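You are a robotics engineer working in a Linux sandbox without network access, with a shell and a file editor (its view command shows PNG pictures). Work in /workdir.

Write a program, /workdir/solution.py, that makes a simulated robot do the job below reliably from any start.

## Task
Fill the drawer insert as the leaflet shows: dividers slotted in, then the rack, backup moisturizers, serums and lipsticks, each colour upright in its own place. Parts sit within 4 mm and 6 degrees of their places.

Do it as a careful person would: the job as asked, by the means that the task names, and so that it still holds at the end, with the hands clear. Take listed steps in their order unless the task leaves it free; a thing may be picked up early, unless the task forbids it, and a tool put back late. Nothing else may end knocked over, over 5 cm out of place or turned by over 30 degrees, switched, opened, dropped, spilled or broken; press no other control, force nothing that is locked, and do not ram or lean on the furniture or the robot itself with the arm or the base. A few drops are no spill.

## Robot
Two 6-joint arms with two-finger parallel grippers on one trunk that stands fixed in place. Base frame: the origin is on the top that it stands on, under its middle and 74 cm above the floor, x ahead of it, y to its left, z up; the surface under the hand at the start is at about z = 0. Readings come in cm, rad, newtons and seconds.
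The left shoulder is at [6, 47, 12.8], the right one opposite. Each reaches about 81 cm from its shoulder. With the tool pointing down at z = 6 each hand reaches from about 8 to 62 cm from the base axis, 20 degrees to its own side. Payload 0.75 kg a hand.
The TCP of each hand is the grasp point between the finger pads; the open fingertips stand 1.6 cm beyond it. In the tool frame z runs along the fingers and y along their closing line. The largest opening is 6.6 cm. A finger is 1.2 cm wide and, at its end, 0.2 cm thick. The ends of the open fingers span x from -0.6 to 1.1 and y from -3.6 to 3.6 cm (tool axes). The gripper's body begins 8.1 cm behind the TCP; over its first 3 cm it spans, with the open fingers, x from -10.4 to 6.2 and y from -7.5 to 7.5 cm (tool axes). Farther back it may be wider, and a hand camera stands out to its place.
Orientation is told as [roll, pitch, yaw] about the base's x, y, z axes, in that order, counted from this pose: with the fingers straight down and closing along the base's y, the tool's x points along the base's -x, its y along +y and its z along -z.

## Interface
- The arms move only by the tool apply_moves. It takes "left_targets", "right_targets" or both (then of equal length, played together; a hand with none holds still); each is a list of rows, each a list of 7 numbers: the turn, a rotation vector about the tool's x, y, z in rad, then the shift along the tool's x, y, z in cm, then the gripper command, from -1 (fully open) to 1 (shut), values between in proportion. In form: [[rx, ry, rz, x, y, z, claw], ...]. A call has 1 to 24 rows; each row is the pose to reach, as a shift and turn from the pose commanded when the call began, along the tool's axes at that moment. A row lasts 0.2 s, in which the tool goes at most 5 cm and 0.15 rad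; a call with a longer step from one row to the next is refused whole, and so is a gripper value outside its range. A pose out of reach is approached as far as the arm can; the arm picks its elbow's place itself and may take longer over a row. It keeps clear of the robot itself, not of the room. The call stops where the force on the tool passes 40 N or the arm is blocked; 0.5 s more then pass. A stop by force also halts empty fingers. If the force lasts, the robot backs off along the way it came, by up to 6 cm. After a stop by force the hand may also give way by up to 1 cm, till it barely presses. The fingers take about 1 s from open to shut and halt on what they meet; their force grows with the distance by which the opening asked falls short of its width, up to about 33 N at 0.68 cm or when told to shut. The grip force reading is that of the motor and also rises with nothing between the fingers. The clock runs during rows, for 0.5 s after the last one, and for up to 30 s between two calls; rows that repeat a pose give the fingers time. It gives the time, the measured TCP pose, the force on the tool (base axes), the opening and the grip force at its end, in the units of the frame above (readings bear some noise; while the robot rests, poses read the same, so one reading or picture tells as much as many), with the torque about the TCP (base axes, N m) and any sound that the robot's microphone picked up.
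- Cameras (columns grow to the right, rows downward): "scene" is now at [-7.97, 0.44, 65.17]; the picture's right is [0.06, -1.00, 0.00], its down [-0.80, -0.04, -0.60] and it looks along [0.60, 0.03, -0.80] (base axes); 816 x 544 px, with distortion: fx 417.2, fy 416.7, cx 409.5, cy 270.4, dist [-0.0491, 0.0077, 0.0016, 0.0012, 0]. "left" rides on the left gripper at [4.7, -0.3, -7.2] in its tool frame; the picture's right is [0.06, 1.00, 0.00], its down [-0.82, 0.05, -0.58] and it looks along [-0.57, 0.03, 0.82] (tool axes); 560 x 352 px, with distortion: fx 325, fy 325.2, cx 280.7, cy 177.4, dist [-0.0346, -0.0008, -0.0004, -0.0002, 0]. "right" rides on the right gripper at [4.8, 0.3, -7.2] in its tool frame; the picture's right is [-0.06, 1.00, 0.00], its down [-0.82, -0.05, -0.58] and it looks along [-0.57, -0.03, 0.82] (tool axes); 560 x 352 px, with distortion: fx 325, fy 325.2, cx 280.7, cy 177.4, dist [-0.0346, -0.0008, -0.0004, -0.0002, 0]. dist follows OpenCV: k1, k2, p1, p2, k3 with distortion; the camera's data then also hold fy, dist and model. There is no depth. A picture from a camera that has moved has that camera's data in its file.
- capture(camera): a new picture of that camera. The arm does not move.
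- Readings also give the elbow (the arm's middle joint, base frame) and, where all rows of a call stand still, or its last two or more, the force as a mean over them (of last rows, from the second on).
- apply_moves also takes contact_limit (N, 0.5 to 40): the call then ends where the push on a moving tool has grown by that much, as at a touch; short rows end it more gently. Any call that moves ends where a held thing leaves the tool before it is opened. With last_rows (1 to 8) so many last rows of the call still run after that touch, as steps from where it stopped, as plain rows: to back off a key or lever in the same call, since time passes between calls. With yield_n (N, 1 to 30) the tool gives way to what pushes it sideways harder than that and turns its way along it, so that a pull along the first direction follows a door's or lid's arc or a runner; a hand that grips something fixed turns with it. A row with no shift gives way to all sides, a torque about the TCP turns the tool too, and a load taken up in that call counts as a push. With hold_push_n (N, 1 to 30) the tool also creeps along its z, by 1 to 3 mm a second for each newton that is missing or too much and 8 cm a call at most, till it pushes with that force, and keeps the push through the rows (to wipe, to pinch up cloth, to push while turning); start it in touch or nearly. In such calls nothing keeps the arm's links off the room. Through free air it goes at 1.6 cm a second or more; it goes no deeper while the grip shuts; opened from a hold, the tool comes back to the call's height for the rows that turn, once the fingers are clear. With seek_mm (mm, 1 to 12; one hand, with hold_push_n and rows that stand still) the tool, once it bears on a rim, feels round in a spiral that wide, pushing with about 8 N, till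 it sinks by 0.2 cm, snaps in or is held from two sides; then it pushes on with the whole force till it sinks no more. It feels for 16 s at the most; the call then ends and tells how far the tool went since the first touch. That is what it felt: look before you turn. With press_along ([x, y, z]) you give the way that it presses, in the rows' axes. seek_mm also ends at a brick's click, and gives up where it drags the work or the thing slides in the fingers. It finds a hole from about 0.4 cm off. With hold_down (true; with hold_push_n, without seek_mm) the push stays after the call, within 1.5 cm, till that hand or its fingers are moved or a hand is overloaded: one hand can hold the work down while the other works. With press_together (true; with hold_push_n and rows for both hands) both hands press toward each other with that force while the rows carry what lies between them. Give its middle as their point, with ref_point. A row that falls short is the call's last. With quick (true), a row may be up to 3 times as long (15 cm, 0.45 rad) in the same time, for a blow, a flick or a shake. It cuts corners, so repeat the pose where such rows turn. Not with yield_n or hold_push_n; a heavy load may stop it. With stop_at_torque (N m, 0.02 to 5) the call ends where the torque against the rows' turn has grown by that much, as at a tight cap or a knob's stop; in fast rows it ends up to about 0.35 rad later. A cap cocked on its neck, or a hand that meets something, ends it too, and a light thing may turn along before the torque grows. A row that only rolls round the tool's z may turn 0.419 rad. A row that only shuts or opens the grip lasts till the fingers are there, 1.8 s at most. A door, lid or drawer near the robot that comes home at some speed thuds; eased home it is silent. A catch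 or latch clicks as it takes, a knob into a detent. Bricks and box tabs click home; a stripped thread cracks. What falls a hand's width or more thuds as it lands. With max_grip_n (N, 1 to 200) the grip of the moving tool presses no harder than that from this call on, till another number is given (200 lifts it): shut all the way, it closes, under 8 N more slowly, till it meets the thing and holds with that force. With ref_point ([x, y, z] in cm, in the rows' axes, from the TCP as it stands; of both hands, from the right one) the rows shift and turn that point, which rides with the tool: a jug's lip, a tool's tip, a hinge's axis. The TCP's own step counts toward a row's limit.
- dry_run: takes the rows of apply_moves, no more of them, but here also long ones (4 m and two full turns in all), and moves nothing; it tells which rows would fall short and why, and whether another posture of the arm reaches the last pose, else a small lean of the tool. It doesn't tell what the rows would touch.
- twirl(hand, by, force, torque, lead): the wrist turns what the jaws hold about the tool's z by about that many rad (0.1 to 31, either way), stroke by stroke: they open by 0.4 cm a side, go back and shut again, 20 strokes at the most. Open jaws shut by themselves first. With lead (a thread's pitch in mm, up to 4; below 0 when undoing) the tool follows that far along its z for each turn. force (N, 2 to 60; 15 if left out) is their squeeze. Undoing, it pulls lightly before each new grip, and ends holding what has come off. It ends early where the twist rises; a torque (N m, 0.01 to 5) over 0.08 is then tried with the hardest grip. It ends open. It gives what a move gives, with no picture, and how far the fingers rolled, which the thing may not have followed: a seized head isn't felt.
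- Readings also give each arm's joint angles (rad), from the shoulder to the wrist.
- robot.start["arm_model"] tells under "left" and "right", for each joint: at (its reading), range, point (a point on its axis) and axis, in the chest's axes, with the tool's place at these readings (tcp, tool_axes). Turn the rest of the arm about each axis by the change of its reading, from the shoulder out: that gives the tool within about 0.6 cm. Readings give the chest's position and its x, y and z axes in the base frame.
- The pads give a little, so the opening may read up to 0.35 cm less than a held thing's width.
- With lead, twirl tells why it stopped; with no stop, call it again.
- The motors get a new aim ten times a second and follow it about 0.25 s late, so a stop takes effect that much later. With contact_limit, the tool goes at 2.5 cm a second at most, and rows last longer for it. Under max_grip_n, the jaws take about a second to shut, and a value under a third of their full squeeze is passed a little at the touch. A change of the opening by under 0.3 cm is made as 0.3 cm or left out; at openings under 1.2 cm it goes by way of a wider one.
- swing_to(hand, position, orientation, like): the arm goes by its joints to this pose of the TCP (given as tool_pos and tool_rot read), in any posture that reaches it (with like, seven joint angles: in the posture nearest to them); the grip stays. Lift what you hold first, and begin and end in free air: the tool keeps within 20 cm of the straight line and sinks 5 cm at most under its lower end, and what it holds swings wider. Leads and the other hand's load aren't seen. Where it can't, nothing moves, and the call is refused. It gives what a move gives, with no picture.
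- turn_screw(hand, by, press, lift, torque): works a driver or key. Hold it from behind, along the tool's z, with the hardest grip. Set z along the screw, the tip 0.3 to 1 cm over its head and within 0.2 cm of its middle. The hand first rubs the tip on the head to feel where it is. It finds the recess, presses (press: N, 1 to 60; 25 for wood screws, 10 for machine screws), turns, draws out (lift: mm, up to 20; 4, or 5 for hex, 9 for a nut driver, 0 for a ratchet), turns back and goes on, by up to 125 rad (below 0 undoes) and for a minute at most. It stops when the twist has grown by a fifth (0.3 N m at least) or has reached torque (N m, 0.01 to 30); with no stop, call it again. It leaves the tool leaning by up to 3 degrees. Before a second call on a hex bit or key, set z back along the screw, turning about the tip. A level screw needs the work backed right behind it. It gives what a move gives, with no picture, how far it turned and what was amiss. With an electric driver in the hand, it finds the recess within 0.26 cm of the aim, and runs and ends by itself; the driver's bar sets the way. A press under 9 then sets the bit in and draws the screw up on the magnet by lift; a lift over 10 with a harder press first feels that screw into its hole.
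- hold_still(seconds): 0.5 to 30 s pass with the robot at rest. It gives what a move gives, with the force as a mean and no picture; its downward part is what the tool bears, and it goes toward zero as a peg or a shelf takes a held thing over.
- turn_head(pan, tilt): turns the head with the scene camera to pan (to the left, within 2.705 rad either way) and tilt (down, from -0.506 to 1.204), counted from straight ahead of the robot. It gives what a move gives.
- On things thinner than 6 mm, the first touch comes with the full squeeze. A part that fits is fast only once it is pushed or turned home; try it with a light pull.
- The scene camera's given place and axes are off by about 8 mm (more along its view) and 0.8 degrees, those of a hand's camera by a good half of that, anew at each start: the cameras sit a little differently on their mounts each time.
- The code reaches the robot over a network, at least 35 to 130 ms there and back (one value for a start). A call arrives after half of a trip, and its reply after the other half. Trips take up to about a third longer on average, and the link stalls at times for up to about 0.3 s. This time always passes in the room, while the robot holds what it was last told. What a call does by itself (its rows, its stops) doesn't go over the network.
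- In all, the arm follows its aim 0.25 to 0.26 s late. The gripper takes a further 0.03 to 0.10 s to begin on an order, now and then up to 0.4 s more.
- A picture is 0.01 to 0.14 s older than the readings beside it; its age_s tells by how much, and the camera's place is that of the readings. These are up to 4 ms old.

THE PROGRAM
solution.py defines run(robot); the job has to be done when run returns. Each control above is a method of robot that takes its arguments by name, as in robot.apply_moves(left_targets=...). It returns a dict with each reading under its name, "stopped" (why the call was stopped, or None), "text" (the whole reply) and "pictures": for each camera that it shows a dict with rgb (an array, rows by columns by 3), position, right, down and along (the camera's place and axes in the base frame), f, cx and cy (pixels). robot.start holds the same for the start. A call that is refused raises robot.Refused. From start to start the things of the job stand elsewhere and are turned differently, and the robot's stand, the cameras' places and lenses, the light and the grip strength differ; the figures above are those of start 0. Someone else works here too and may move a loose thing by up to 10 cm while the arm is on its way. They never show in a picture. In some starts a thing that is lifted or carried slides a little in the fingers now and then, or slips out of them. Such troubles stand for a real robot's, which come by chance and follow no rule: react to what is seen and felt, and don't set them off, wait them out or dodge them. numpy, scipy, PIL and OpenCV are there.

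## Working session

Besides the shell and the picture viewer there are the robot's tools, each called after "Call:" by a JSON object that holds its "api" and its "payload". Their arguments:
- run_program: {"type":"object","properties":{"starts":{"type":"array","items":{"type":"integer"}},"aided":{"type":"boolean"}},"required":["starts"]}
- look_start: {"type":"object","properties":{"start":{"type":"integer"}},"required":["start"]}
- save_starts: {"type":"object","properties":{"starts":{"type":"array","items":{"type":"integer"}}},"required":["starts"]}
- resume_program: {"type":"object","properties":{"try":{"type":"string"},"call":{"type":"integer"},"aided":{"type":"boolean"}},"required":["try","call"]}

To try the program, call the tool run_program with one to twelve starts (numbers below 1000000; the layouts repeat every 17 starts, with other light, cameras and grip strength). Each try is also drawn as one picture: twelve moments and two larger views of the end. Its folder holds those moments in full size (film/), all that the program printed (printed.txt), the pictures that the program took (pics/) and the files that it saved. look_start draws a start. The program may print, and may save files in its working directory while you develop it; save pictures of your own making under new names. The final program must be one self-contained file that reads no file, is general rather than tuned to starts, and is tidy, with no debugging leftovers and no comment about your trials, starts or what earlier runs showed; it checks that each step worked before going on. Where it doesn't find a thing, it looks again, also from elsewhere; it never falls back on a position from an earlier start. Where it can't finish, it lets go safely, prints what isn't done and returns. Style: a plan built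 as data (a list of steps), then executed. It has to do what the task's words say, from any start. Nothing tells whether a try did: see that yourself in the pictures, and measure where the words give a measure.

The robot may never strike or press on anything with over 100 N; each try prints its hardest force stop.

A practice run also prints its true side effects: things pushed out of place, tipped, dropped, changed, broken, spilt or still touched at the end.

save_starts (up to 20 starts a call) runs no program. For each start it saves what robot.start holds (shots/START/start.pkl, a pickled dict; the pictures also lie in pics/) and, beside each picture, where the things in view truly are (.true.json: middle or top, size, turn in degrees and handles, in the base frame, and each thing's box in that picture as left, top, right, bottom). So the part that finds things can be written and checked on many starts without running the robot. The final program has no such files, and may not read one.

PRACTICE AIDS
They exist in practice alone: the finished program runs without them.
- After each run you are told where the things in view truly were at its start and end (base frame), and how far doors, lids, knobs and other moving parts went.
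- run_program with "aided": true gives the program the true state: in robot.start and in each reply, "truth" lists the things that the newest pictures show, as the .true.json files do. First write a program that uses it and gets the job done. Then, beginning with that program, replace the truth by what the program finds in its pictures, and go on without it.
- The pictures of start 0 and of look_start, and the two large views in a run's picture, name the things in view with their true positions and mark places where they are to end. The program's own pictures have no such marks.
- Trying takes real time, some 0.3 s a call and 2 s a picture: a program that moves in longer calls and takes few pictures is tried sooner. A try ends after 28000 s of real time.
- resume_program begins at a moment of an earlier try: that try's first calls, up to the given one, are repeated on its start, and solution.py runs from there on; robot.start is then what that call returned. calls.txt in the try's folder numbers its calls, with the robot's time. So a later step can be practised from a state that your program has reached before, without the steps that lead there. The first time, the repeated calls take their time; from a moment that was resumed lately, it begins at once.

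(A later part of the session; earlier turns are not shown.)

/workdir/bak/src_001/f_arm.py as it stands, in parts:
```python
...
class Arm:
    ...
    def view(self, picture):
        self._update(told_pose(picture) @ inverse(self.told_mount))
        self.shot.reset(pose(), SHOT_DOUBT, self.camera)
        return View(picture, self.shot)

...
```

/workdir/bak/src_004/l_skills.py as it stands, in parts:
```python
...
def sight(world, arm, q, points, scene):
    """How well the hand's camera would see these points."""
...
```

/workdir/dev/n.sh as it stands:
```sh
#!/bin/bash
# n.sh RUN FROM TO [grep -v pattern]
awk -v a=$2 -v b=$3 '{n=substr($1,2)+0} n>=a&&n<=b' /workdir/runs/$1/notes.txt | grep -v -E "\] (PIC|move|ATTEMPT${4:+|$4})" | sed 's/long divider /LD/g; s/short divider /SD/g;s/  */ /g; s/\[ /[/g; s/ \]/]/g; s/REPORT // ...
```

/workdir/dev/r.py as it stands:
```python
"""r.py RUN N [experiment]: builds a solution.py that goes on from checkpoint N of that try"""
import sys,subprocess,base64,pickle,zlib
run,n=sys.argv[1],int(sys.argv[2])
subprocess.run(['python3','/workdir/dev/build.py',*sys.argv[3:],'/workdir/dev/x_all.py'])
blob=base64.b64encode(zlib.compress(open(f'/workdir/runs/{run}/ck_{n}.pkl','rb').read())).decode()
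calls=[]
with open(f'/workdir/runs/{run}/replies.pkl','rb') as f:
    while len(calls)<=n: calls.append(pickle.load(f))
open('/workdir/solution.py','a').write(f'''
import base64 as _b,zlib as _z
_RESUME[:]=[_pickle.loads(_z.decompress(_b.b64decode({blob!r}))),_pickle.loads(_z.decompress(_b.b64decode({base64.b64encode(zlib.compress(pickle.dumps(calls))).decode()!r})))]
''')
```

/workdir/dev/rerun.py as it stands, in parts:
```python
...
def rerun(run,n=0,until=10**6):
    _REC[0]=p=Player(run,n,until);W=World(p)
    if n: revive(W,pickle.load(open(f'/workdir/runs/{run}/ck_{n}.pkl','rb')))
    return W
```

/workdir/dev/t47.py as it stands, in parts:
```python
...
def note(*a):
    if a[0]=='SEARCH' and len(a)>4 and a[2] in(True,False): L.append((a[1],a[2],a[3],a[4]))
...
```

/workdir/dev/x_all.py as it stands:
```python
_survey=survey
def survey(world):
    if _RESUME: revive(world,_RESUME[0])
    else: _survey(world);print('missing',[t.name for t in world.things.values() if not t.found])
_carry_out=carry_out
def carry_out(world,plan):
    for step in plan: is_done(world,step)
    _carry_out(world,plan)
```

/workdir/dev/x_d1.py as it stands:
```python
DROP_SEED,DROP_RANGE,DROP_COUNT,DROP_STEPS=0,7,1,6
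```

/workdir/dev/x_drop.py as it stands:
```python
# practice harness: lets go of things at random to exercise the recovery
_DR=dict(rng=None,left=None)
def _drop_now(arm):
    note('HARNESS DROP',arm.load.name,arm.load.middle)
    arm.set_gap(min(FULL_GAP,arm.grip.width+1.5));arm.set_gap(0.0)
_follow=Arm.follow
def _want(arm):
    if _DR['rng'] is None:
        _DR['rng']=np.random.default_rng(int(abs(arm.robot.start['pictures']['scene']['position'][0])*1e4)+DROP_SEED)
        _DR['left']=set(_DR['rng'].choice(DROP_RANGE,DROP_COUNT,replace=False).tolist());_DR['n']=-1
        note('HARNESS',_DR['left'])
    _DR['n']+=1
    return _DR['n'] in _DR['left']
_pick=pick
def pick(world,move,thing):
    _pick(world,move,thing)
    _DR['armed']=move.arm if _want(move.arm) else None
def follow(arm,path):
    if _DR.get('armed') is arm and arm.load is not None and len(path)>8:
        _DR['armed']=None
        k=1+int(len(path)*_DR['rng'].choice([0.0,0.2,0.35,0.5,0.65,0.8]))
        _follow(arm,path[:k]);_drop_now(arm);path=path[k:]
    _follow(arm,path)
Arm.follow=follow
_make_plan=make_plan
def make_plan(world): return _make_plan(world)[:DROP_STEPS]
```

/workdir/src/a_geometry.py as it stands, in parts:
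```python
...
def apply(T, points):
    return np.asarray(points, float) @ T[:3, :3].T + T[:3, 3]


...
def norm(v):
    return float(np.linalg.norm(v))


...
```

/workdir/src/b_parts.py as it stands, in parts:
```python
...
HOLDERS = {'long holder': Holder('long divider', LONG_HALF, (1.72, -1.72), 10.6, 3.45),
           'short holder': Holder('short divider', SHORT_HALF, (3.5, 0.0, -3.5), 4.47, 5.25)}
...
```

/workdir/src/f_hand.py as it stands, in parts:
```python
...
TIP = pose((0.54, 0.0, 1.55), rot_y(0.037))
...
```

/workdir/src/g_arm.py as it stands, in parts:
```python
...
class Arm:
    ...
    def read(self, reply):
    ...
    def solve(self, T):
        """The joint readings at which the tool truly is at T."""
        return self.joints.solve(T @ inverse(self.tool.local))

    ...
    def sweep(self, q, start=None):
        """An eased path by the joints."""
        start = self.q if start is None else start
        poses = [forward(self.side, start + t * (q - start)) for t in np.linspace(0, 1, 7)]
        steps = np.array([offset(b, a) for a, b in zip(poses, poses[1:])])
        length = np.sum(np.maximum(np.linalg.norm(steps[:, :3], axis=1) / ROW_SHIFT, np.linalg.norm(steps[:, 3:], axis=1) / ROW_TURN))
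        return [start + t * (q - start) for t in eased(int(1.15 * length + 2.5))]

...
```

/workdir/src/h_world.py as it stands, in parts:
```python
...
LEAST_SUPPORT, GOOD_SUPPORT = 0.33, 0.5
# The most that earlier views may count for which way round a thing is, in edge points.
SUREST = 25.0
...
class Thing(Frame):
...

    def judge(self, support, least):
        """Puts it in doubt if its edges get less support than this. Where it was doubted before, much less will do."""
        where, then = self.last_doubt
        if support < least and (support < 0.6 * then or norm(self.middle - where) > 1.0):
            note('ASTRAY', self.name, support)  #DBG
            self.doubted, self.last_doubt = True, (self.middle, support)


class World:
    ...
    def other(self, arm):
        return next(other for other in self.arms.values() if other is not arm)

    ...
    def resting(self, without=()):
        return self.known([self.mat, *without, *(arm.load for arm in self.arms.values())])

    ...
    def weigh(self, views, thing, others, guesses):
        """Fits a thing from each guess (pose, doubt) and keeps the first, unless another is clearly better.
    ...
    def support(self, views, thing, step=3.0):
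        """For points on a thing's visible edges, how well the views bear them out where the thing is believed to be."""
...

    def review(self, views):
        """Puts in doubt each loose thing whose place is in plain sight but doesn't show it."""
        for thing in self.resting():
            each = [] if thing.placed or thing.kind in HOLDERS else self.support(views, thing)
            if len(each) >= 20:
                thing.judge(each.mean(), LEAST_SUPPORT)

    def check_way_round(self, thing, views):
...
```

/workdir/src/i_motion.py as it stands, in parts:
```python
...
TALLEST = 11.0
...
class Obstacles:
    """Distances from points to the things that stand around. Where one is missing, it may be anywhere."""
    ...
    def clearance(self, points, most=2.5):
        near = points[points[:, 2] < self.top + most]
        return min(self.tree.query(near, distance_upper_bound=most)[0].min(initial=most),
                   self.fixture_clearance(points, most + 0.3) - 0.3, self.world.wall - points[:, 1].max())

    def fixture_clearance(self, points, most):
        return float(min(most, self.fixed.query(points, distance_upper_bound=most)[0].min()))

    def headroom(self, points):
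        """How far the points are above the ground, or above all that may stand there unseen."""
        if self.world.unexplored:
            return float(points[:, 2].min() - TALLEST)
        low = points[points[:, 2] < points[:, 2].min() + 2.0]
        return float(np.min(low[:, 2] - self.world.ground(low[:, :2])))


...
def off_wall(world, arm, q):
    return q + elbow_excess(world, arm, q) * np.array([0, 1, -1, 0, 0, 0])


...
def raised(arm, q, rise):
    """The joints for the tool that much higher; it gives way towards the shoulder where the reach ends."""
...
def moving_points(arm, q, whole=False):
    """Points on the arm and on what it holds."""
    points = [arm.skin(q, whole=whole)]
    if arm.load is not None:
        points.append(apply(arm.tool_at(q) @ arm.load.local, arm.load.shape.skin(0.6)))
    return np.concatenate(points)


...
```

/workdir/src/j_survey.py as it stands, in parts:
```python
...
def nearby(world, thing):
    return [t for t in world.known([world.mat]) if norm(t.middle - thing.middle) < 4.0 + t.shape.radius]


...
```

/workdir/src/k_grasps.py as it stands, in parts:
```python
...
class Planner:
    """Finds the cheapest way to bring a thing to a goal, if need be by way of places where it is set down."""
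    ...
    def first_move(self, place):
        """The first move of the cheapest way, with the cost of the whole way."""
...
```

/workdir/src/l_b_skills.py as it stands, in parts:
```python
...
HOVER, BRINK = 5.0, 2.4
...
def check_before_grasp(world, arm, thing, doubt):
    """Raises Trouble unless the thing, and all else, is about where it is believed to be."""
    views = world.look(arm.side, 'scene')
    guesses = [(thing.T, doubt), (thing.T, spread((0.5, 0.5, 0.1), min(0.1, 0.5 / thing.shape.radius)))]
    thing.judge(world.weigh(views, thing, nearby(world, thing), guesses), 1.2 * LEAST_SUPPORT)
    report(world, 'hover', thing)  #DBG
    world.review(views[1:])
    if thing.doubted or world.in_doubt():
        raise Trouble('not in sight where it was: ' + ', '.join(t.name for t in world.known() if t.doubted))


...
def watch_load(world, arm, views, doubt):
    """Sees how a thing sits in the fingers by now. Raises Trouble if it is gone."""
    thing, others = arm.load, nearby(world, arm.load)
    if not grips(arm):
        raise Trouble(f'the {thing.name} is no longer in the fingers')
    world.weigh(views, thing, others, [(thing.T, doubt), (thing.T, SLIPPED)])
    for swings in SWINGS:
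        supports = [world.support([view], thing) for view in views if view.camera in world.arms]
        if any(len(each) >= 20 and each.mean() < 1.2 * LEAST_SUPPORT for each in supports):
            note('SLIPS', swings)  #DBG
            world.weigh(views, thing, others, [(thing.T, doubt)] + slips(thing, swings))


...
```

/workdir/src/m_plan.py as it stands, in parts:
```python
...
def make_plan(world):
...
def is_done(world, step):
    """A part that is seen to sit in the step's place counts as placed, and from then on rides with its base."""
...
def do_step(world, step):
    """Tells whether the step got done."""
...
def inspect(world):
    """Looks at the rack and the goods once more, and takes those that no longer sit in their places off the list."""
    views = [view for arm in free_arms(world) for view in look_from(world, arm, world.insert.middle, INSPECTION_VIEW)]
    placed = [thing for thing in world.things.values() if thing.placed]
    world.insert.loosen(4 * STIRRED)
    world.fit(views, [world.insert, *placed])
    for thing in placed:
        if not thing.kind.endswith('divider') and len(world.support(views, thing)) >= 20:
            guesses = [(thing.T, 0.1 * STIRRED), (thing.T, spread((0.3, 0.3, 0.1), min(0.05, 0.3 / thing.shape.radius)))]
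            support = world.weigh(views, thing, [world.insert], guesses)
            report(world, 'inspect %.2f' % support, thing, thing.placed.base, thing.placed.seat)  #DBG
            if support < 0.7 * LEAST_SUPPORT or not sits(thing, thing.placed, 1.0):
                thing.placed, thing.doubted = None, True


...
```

```bash
cd /workdir && python3 - <<'EOF'
def sub(path, old, new, count=1):
    s = open(path).read()
    assert s.count(old) >= 1, (path, old)
    open(path, 'w').write(s.replace(old, new, count))
sub('src/l_b_skills.py', '''        supports = [world.support([view], thing) for view in views if view.camera in world.arms]
        if any(len(each) >= 20 and each.mean() < 1.2 * LEAST_SUPPORT for each in supports):
''', '''        supports = {view.camera: world.support([view], thing) for view in views if view.camera in world.arms}
        means = {side: each.mean() for side, each in supports.items() if len(each) >= 20}
        if min(means.values(), default=1.0) < 1.2 * LEAST_SUPPORT and means.get(world.other(arm).side, 0.0) < GOOD_SUPPORT:
''')
EOF
cat > /tmp/q.py <<'EOF'
exec(open('/workdir/dev/rerun.py').read())
np.set_printoptions(precision=2,suppress=True,linewidth=200)
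W=rerun('023_start79',424);Arm.can_follow=lambda *a:True
plan=make_plan(W)
for s in plan: is_done(W,s)
th=W.things['green jar'];m=Planner(W,th).first_move(plan[6].place)
arm=m.arm;tool=m.start@m.grasp;q=arm.solve(tool);rise=max(HOVER,TALLEST-apply(tool,TIP[:3,3])[2]);goal=raised(arm,q,rise)
print(tool,q,goal,arm.q,W.wall)
ob=Obstacles(W)
def room(q):
    p=moving_points(arm,q);return round(ob.clearance(p),1),round(ob.headroom(p),1),round(W.wall-p[:,1].max(),1)
print(room(goal),room(q),room(arm.q))
for l in (0,3,6,9,12): print(l,room(off_wall(W,arm,raised(arm,goal,l))))
print([room(x) for x in arm.sweep(goal)])
EOF
python3 /tmp/q.py
```

```text
[424] MOVE green jar 6.816 ('left', array([0.04, 0.  , 5.26]), array([45.17, -6.09,  1.75]))
[[-0.01  1.    0.   26.09]
 [ 0.89  0.01 -0.46 48.53]
 [-0.46 -0.   -0.89  6.31]
 [ 0.    0.    0.    1.  ]] [ 0.5  -0.21  2.49 -0.48  1.15  2.34] [ 0.51 -0.35  2.37 -0.44  1.39  2.22] [-0.36  0.42  1.21 -0.48  1.64  1.87] 63.37902061907534
(np.float64(1.1), 9.9, np.float64(1.1)) (np.float64(0.6), 3.6, np.float64(1.3)) (np.float64(2.5), 15.6, np.float64(18.5))
0 (np.float64(1.1), 9.9, np.float64(1.1))
3 (np.float64(1.1), 12.9, np.float64(1.1))
6 (np.float64(1.1), 15.9, np.float64(1.1))
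9 (np.float64(1.1), 18.9, np.float64(1.1))
12 (np.float64(1.1), 21.9, np.float64(1.1))
[(np.float64(2.5), 15.7, np.float64(17.9)), (np.float64(2.5), 15.8, np.float64(16.7)), (np.float64(2.5), 15.8, np.float64(15.2)), (np.float64(2.5), 15.6, np.float64(14.0)), (np.float64(2.5), 15.3, np.float64(12.0)), (np.float64(2.5), 14.8, np.float64(8.9)), (np.float64(2.5), 14.1, np.float64(6.3)), (np.float64(2.5), 13.3, np.float64(4.3)), (np.float64(2.5), 12.3, np.float64(2.7)), (np.float64(1.8), 11.2, np.float64(1.8)), (np.float64(1.3), 10.3, np.float64(1.3)), (np.float64(1.1), 9.9, np.float64(1.1))]
```

```bash
cd /workdir && python3 - <<'EOF'
def sub(path, old, new, count=1):
    s = open(path).read()
    assert s.count(old) >= 1, (path, old)
    open(path, 'w').write(s.replace(old, new, count))
sub('src/i_motion.py', '''        return min(self.tree.query(near, distance_upper_bound=most)[0].min(initial=most),
                   self.fixture_clearance(points, most + 0.3) - 0.3, self.world.wall - points[:, 1].max())

    def fixture_clearance(self, points, most):
        return float(min(most, self.fixed.query(points, distance_upper_bound=most)[0].min()))
''', '''        return min(self.tree.query(near, distance_upper_bound=most)[0].min(initial=most), self.fixture_clearance(points, most + 0.3) - 0.3)

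    def fixture_clearance(self, points, most):
        to_wall = self.world.wall + 0.3 - points[:, 1].max()
        return float(min(most, to_wall, self.fixed.query(points, distance_upper_bound=most)[0].min()))
''')
EOF
cat > dev/x_two.py <<'EOF'
def carry_out(world, plan):
    step=next(s for s in plan if not is_done(world,s))
    do_step(world,step)
def leave(world): pass
EOF
python3 dev/r.py 023_start84 643 dev/x_two.py; cat dev/build.py
```

```text
2857 lines
"""build.py [final | experiment.py]"""
import glob,sys,ast
s=''.join(open(f).read().rstrip('\n')+'\n\n\n' for f in sorted(glob.glob('/workdir/src/*.py'))).rstrip('\n')+'\n'
if sys.argv[1:]==['final']: s=''.join(l for l in s.splitlines(True) if not l.rstrip().endswith('#DBG'))
else: s+=''.join('\n'+open(f).read() for f in sys.argv[1:])+'\n'+open('/workdir/dev/debug.py').read()
ast.parse(s);open('/workdir/solution.py','w').write(s);print(len(s.splitlines()),'lines')
```

Call:
{"api": "resume_program", "payload": {"try": "023_start84", "call": 643, "aided": true}}

```text
start 84: the program ran to its end; ended at 1252 s after 182 calls; force stops 0; side effects: none; picture: runs/024_start84/film.png
truly, at the start (base frame, cm): drawer insert middle [39.7, 5.4, 2.8], turned -90.0 degrees; long divider middle [25.2, 5.4, 2.3], turned -90.0 degrees; long divider middle [21.8, 5.4, 2.3], turned -90.0 degrees; short divider middle [43.6, -14.1, 2.3], turned 0.0 degrees; short divider middle [43.6, -17.6, 2.3], turned 0.0 degrees; short divider middle [43.6, -21.1, 2.3], turned 0.0 degrees; backup moisturizer middle [36.0, 34.1, 3.3], turned 73.0 degrees; backup moisturizer middle [40.4, 46.5, 3.3], turned -173.0 degrees; backup moisturizer middle [46.5, 30.0, 3.3], turned 87.0 degrees; backup moisturizer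 middle [45.4, 37.1, 3.3], turned 83.0 degrees; face serum middle [19.9, 42.4, 5.4], turned 103.0 degrees; face serum middle [25.9, 26.0, 5.4], turned 0.0 degrees; face serum middle [21.0, 55.3, 1.8], turned 180.0 degrees; face serum middle [13.4, 29.0, 1.8], turned -92.0 degrees; lipstick rack middle [32.5, -38.1, 3.0], turned 3.0 degrees; lipstick middle [13.5, 0.2, 3.7], turned 119.0 degrees
truly, at the end (base frame, cm): drawer insert middle [40.0, 5.1, 2.8], turned -90.0 degrees; long divider middle [36.8, 5.1, 3.2], turned -90.0 degrees; long divider middle [42.8, 5.1, 3.2], turned -90.0 degrees; short divider middle [42.7, 12.2, 3.2], turned 0.0 degrees; short divider middle [42.7, -2.0, 3.2], turned 0.0 degrees; short divider middle [42.7, 5.0, 3.2], turned 0.0 degrees; backup moisturizer middle [46.3, 15.7, 4.2], turned 33.0 degrees; backup moisturizer middle [46.3, 8.6, 4.2], turned 95.0 degrees; backup moisturizer middle [46.3, 1.5, 4.2], turned 55.0 degrees; backup moisturizer middle [46.2, -5.6, 4.2], turned 91.0 degrees; face serum middle [19.9, 42.4, 5.4], turned 103.0 degrees; face serum middle [25.9, 26.0, 5.4], turned 0.0 degrees; face serum middle [40.0, 1.6, 6.3], turned 12.0 degrees; face serum middle [39.8, -5.6, 6.3], turned 128.0 degrees; lipstick rack middle [33.2, 5.0, 3.9], turned 90.0 degrees; lipstick middle [13.5, 0.2, 3.7], turned 119.0 degrees
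Not done: black serum, brown serum, red lipstick, pink lipstick, orange lipstick, purple lipstick, black lipstick
```

```bash
cd /workdir && dev/n.sh 024_start84 640 900 "DRY|WATCH|SETTLE|POST" | head -50; grep -c DRY runs/024_start84/notes.txt
```

```text
[643] CHECKPOINT yellow serum cpu 1.578
[740] MOVE yellow serum 19.685 ('left', array([.85, . , 3.56]), array([14.461, 24.293, 1.79]))
[745] hover yellow serum b-t [-.22 .22 -.07] true [21.0, 55.3, 1.8] 180.0 90 insert [40.0, 5.1, 2.8] -90.0
[750] hover yellow serum b-t [-.17 .2 -.07] true [21.0, 55.3, 1.8] 180.0 90 insert [40.0, 5.1, 2.8] -90.0
[751] REACHED [-.035 .039 .02 .002 -.005 .002]
[752] GRIPPED yellow serum 3.53 [-.064 .029 -.079 -. -.004 .003]
[755] SLIPS (.0, -.25, .25)
[755] SLIPS (-.5, .5, -.75, .75, -1.0, 1.0)
[755] lifted yellow serum b-t [-.18 .18 .1] true [22.8, 55.5, 6.1] 180.0 90 insert [40.0, 5.1, 2.8] -90.0
[761] above yellow serum off [-.53 -.56 1.67] [-6.2 3.7 .1] b-t [.11 .14 -.37] true [13.7, 20.2, 3.2] -6.0 92 insert [40.0, 5.1, 2.8] -90.0
[764] DOWN [.081 .014 .069 -. -.001 .003] [.6 .3 9.9]
[767] down yellow serum off [.02 .04 .07] [3.3 -1.3 .7] b-t [.01 .01 -.13] true [13.3, 19.7, 2.2] -45.0 86 insert [40.0, 5.1, 2.8] -90.0
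[773] left yellow serum off [.14 .16 -.05] [3.9 -1.7 .9] b-t [-.1 -.12 .2] true [13.3, 19.7, 1.8] -17.0 90 insert [40.0, 5.1, 2.8] -90.0
[773] CHECKPOINT yellow serum cpu 13.359
[784] MOVE yellow serum 7.71 ('right', array([.983, . , 4.319]), array([39.597, 1.798, 1.867]))
[789] hover yellow serum b-t [-.14 -.13 .2] true [13.3, 19.7, 1.8] -17.0 90 insert [40.0, 5.1, 2.8] -90.0
[794] hover yellow serum b-t [-.1 -.14 .12] true [13.3, 19.7, 1.8] -17.0 90 insert [40.0, 5.1, 2.8] -90.0
[795] REACHED [-.047 .055 .16 .003 .001 .001]
[796] GRIPPED yellow serum 3.51 [-.065 .023 .07 .006 .004 -.001]
[799] SLIPS (.0, -.25, .25)
[799] SLIPS (-.5, .5, -.75, .75, -1.0, 1.0)
[799] lifted yellow serum b-t [-.13 -.14 -.02] true [13.2, 19.4, 5.6] -22.0 89 insert [40.0, 5.1, 2.8] -90.0
[806] above yellow serum off [-.39 -.26 4.18] [.3 1.2 -.5] b-t [.03 -.04 .11] true [39.6, 1.3, 10.4] 11.0 1 insert [40.0, 5.1, 2.8] -90.0
[810] above yellow serum off [-.09 .09 3.29] [.4 .2 -.] b-t [.05 .01 .02] true [39.8, 1.6, 9.6] 12.0 0 insert [40.0, 5.1, 2.8] -90.0
[812] DOWN [-.004 -.041 .033 -.003 .003 -.002] [.6 2.7 5.3]
[815] SLIPS (.0, -.25, .25)
[815] SLIPS (-.5, .5, -.75, .75, -1.0, 1.0)
[815] down yellow serum off [-.03 -.12 2.22] [-.9 -. -.6] b-t [-.02 -. .15] true [39.9, 1.5, 8.4] 12.0 1 insert [40.0, 5.1, 2.8] -90.0
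[816] DOWN [.114 .022 .137 -.001 .005 -.004] [.4 3. 3.9]
[819] down yellow serum off [.14 -.01 .02] [-.3 .1 -.5] b-t [.05 -.04 .04] true [40.0, 1.6, 6.3] 12.0 1 insert [40.0, 5.1, 2.8] -90.0
[825] left yellow serum off [.14 .08 .07] [.1 -.2 -.] b-t [.03 .02 .09] true [40.0, 1.6, 6.3] 12.0 0 insert [40.0, 5.1, 2.8] -90.0
[825] CHECKPOINT end cpu 108.335
111
```

```bash
cd /workdir && dev/n.sh 023_start75 770 940 "DRY|WATCH|SETTLE|POST" | head -70; cat dev/left.py dev/gaps.py | head -40
```

```text
[787] MOVE brown serum 17.557 ('left', array([.614, . , 1.002]), array([14.461, 21.293, 1.79]))
[788] TROUBLE the left arm has no room to get there
[788] CHECKPOINT brown serum cpu 1260.642
[793] MOVE brown serum 21.028 ('left', array([-.983, . , 2.017]), array([14.461, 21.293, 1.79]))
[798] hover brown serum b-t [.08 .19 .06] true [13.6, 35.8, 1.8] 91.0 90 insert [39.7, 5.4, 2.8] -90.0
[802] hover brown serum b-t [.07 .19 .11] true [13.6, 35.8, 1.8] 91.0 90 insert [39.7, 5.4, 2.8] -90.0
[803] REACHED [.061 .001 .101 -.008 -.004 .001]
[804] GRIPPED brown serum 3.56 [-.008 .05 .03 -.008 -.002 .]
[807] lifted brown serum b-t [.05 .11 .17] true [13.7, 34.8, 6.2] 90.0 91 insert [39.7, 5.4, 2.8] -90.0
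[812] above brown serum off [.17 .22 1.57] [.2 -.5 .] b-t [.06 .06 .28] true [12.5, 17.2, 3.2] -31.0 89 insert [39.7, 5.4, 2.8] -90.0
[814] DOWN [.167 -.055 .261 -.007 -.003 .005] [2.3 1.6 15.9]
[817] down brown serum off [.06 -.03 .2] [1.3 -.9 .5] b-t [-.11 .07 .17] true [12.6, 16.9, 1.8] -16.0 90 insert [39.7, 5.4, 2.8] -90.0
[823] left brown serum off [-.49 .19 .26] [1.9 -1.1 -.9] b-t [.04 .02 .18] true [11.8, 17.2, 1.8] -19.0 90 insert [39.7, 5.4, 2.8] -90.0
[823] CHECKPOINT brown serum cpu 1267.332
[851] MOVE brown serum 10.631 ('left', array([.983, . , 4.319]), array([40.226, 16.042, 1.688]))
[856] ASTRAY brown serum .0
[856] hover brown serum
[856] TROUBLE not in sight where it was: brown serum
[856] CHECKPOINT brown serum cpu 1270.407
[893] MOVE brown serum 10.444 ('left', array([.983, . , 4.319]), array([40.224, 16.042, 1.689]))
[898] hover brown serum
[903] hover brown serum b-t [.01 -.14 .21] true [11.8, 17.2, 1.8] -19.0 90 insert [39.7, 5.4, 2.8] -90.0
[904] REACHED [-.007 .071 -.043 . . .001]
[905] GRIPPED brown serum 3.51 [. .131 -.153 .001 .001 .001]
[908] lifted brown serum b-t [-.02 -.1 .14] true [11.7, 17.2, 6.3] -19.0 90 insert [39.7, 5.4, 2.8] -90.0
[916] SLIPS (.0, -.25, .25)
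[916] SLIPS (-.5, .5, -.75, .75, -1.0, 1.0)
[916] above brown serum off [-.36 .34 3.97] [.7 -.1 -.1] b-t [.01 .04 .09] true [39.3, 16.3, 10.2] 32.0 1 insert [39.7, 5.4, 2.8] -90.0
[922] SLIPS (.0, -.25, .25)
[922] SLIPS (-.5, .5, -.75, .75, -1.0, 1.0)
[922] above brown serum off [.07 . 3.48] [-.4 .3 .2] b-t [.05 -.01 .] true [39.7, 16.1, 9.8] 33.0 1 insert [39.7, 5.4, 2.8] -90.0
[923] DOWN [.022 .018 -.022 . .003 .001] [.5 1.2 3.9]
[926] SLIPS (.0, -.25, .25)
[926] SLIPS (-.5, .5, -.75, .75, -1.0, 1.0)
[926] down brown serum off [.05 -. 2.07] [-.2 -.2 .] b-t [-.01 -.04 -.] true [39.7, 16.1, 8.4] 33.0 1 insert [39.7, 5.4, 2.8] -90.0
[927] DOWN [.072 -.02 .038 -.003 -.003 .001] [.4 -.8 4.4]
[930] SLIPS (.0, -.25, .25)
[930] SLIPS (-.5, .5, -.75, .75, -1.0, 1.0)
[930] down brown serum off [.06 -. -.04] [-.1 -.2 .] b-t [-.01 .06 -.01] true [39.7, 16.0, 6.3] 33.0 1 insert [39.7, 5.4, 2.8] -90.0
[936] left brown serum off [.1 . -.05] [.3 -.4 .] b-t [.11 .03 -.02] true [39.7, 16.0, 6.3] 32.0 0 insert [39.8, 5.4, 2.8] -90.0
[936] CHECKPOINT red lipstick cpu 1465.566
[936] MOVE red lipstick 4.051 ('left', array([.54, . , 6.4]), array([33.463, 15.591, 3.252]))
"""left.py RUNS..: where the parts were left, by belief and corrected by the truth"""
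import sys,re,glob,numpy as np,collections
np.set_printoptions(precision=2,suppress=True,linewidth=170)
num=lambda s:np.array([float(x) for x in re.findall(r'-?\d+\.\d*',s)])
S=collections.defaultdict(list)
for d in sorted(x for a in sys.argv[1:] for x in glob.glob(f'/workdir/runs/{a}')):
    last={};prev=None
    for l in open(d+'/notes.txt'):
        m=re.search(r'REPORT (left|down|above) (.*?) off seat \[(.*?)\] \[(.*?)\]',l)
        if m:
            bt=re.search(r'belief-truth \[(.*?)\]',l)
            if m[1]=='left': last[m[2]]=(num(m[3]),num(bt[1]) if bt else np.full(3,np.nan),prev['down'],prev['above'])
            else: prev={**(prev or {}),m[1]:num(m[3])}
    for n,v in last.items(): S[re.sub(r' \d|^\w+ (?=jar|serum|lipstick)','',n)].append(np.r_[v])
for k,v in S.items():
    v=np.array(v);print(k,len(v),'left',v[:,:3].mean(0),'sd',v[:,:3].std(0),'max xy %.2f'%np.hypot(*v[:,:2].T).max(),'| b-t',np.nanmean(v[:,3:6],0),np.nanstd(v[:,3:6],0),'| down',v[:,6:9].mean(0),v[:,6:9].std(0),'| above sd',v[:,9:11].std(0))
"""gaps.py RUNS: moves at which the opening of a holding hand changed"""
import sys,re,glob
for d in sorted(x for a in sys.argv[1:] for x in glob.glob(f'/workdir/runs/{a}')):
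    held={};last=None;out=[];lifts=0
    for l in open(d+'/notes.txt'):
        m=re.match(r'\[(\d+)\] move (\w+) (\d+) \[.*?\] \[.*?\] ([\d.]+) \[(.*?)\] (.{0,20})',l)
        if m:
            last=m[2]
            if last in held:
                n,g,k=held[last];gap=float(m[4]);held[last]=(n,g,k+1)
                if m[3]=='2' and gap>g+.4: del held[last]
                elif abs(gap-g)>.045 or 'stopped' in m[6]:
                    out.append(f'{m[1]} {n} #{k}/{m[3]} {g}->{gap} {"LOST" if "stopped" in m[6] else ""}');held[last]=(n,gap,k+1)
                    if 'stopped' in m[6]: del held[last]
        m=re.search(r'GRIPPED (.*?) ([\d.]+) \[',l)
        if m: held[last]=(m[1],float(m[2]),0);lifts+=1
    print(d[14:],lifts,'; '.join(out))
```

```bash
cd /workdir && python3 - <<'EOF'
def sub(path, old, new, count=1):
    s = open(path).read()
    assert s.count(old) >= 1, (path, old)
    open(path, 'w').write(s.replace(old, new, count))
sub('src/h_world.py', '''
    def judge(self, support, least):
        """Puts it in doubt if its edges get less support than this. Where it was doubted before, much less will do."""
        where, then = self.last_doubt
        if support < least and (support < 0.6 * then or norm(self.middle - where) > 1.0):
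            note('ASTRAY', self.name, support)  #DBG
            self.doubted, self.last_doubt = True, (self.middle, support)
''', '')
sub('src/h_world.py', '''    def review(self, views):
        """Puts in doubt each loose thing whose place is in plain sight but doesn't show it."""
        for thing in self.resting():
            each = [] if thing.placed or thing.kind in HOLDERS else self.support(views, thing)
            if len(each) >= 20:
                thing.judge(each.mean(), LEAST_SUPPORT)
''', '''    def judge(self, views, thing, least):
        """Doubts a thing whose place is in plain sight but doesn't show it. Where it was doubted before, less will do."""
        each, (where, then) = self.support(views, thing), thing.last_doubt
        if len(each) >= PLAIN_SIGHT and each.mean() < (least if norm(thing.middle - where) > 1.0 else min(least, 0.6 * then)):
            note('ASTRAY', thing.name, each.mean(), len(each))  #DBG
            thing.doubted, thing.last_doubt = True, (thing.middle, each.mean())

    def review(self, views):
        for thing in self.resting():
            if not thing.placed and thing.kind not in HOLDERS:
                self.judge(views, thing, LEAST_SUPPORT)
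''')
sub('src/h_world.py', '''# The most that earlier''', '''# How many points of its edges put a thing in plain sight.
PLAIN_SIGHT = 20
# The most that earlier''')
sub('src/l_b_skills.py', "    thing.judge(world.weigh(views, thing, nearby(world, thing), guesses), 1.2 * LEAST_SUPPORT)\n", "    world.weigh(views, thing, nearby(world, thing), guesses)\n    world.judge(views, thing, 1.2 * LEAST_SUPPORT)\n")
sub('src/l_b_skills.py', "if len(each) >= 20}", "if len(each) >= PLAIN_SIGHT}")
sub('src/m_plan.py', "len(world.support(views, thing)) >= 20", "len(world.support(views, thing)) >= PLAIN_SIGHT")
EOF
python3 dev/gaps.py "01[2-9]_*" "023_*" 2>/dev/null | awk 'NF>2' | cut -c1-420; ls runs | tr '\n' ' '
```

```text
015_start45 23 797 red lipstick #0/5 1.76->0.0 LOST
019_start53 24 654 rack #1/24 4.64->0.0 LOST; 1191 brown serum #0/5 3.52->1.95 LOST; 1229 brown serum #1/10 3.55->0.0 LOST
019_start55 5 402 short divider 3 #0/5 0.32->0.4 ; 404 short divider 3 #1/23 0.4->0.0 LOST; 849 short divider 3 #5/11 0.32->0.49 ; 861 short divider 3 #14/5 0.49->0.43 
019_start58 29 3219 brown serum #0/5 3.54->1.0 LOST
002_start11 003_start2 004_start1 004_start3 004_start5 005_start1 005_start2 005_start3 006_start1 006_start3 007_start0 007_start4 008_start0 008_start10 008_start11 008_start14 008_start15 008_start16 008_start4 008_start8 009_start18 009_start19 009_start20 009_start21 009_start22 009_start23 009_start24 009_start26 009_start29 009_start30 009_start32 010_start1 010_start19 010_start2 011_start3 012_start0 012_start19 012_start20 012_start26 013_start0 013_start19 013_start20 013_start26 013_start5 014_start5 015_start34 015_start37 015_start39 015_start42 015_start45 015_start49 016_start51 016_start52 016_start59 016_start61 016_start62 016_start66 017_start51 017_start66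 018_start66 019_start53 019_start54 019_start55 019_start56 019_start57 019_start58 019_start60 019_start63 019_start64 019_start65 019_start67 019_start83 020_start83 021_start83 022_start0 022_start1 022_start10 022_start2 022_start3 022_start4 022_start5 022_start8 023_start100 023_start70 023_start73 023_start75 023_start79 023_start84 024_start84 
```

```bash
cd /workdir && cp -r src bak/src_018 && echo "DROP_SEED,DROP_RANGE,DROP_COUNT,DROP_STEPS=0,list(range(5,22)),4,99" > dev/x_d1.py && python3 dev/build.py dev/x_d1.py dev/x_drop.py dev/x_all.py && rm -rf runs/022_start*/pics
```

```text
2882 lines
```

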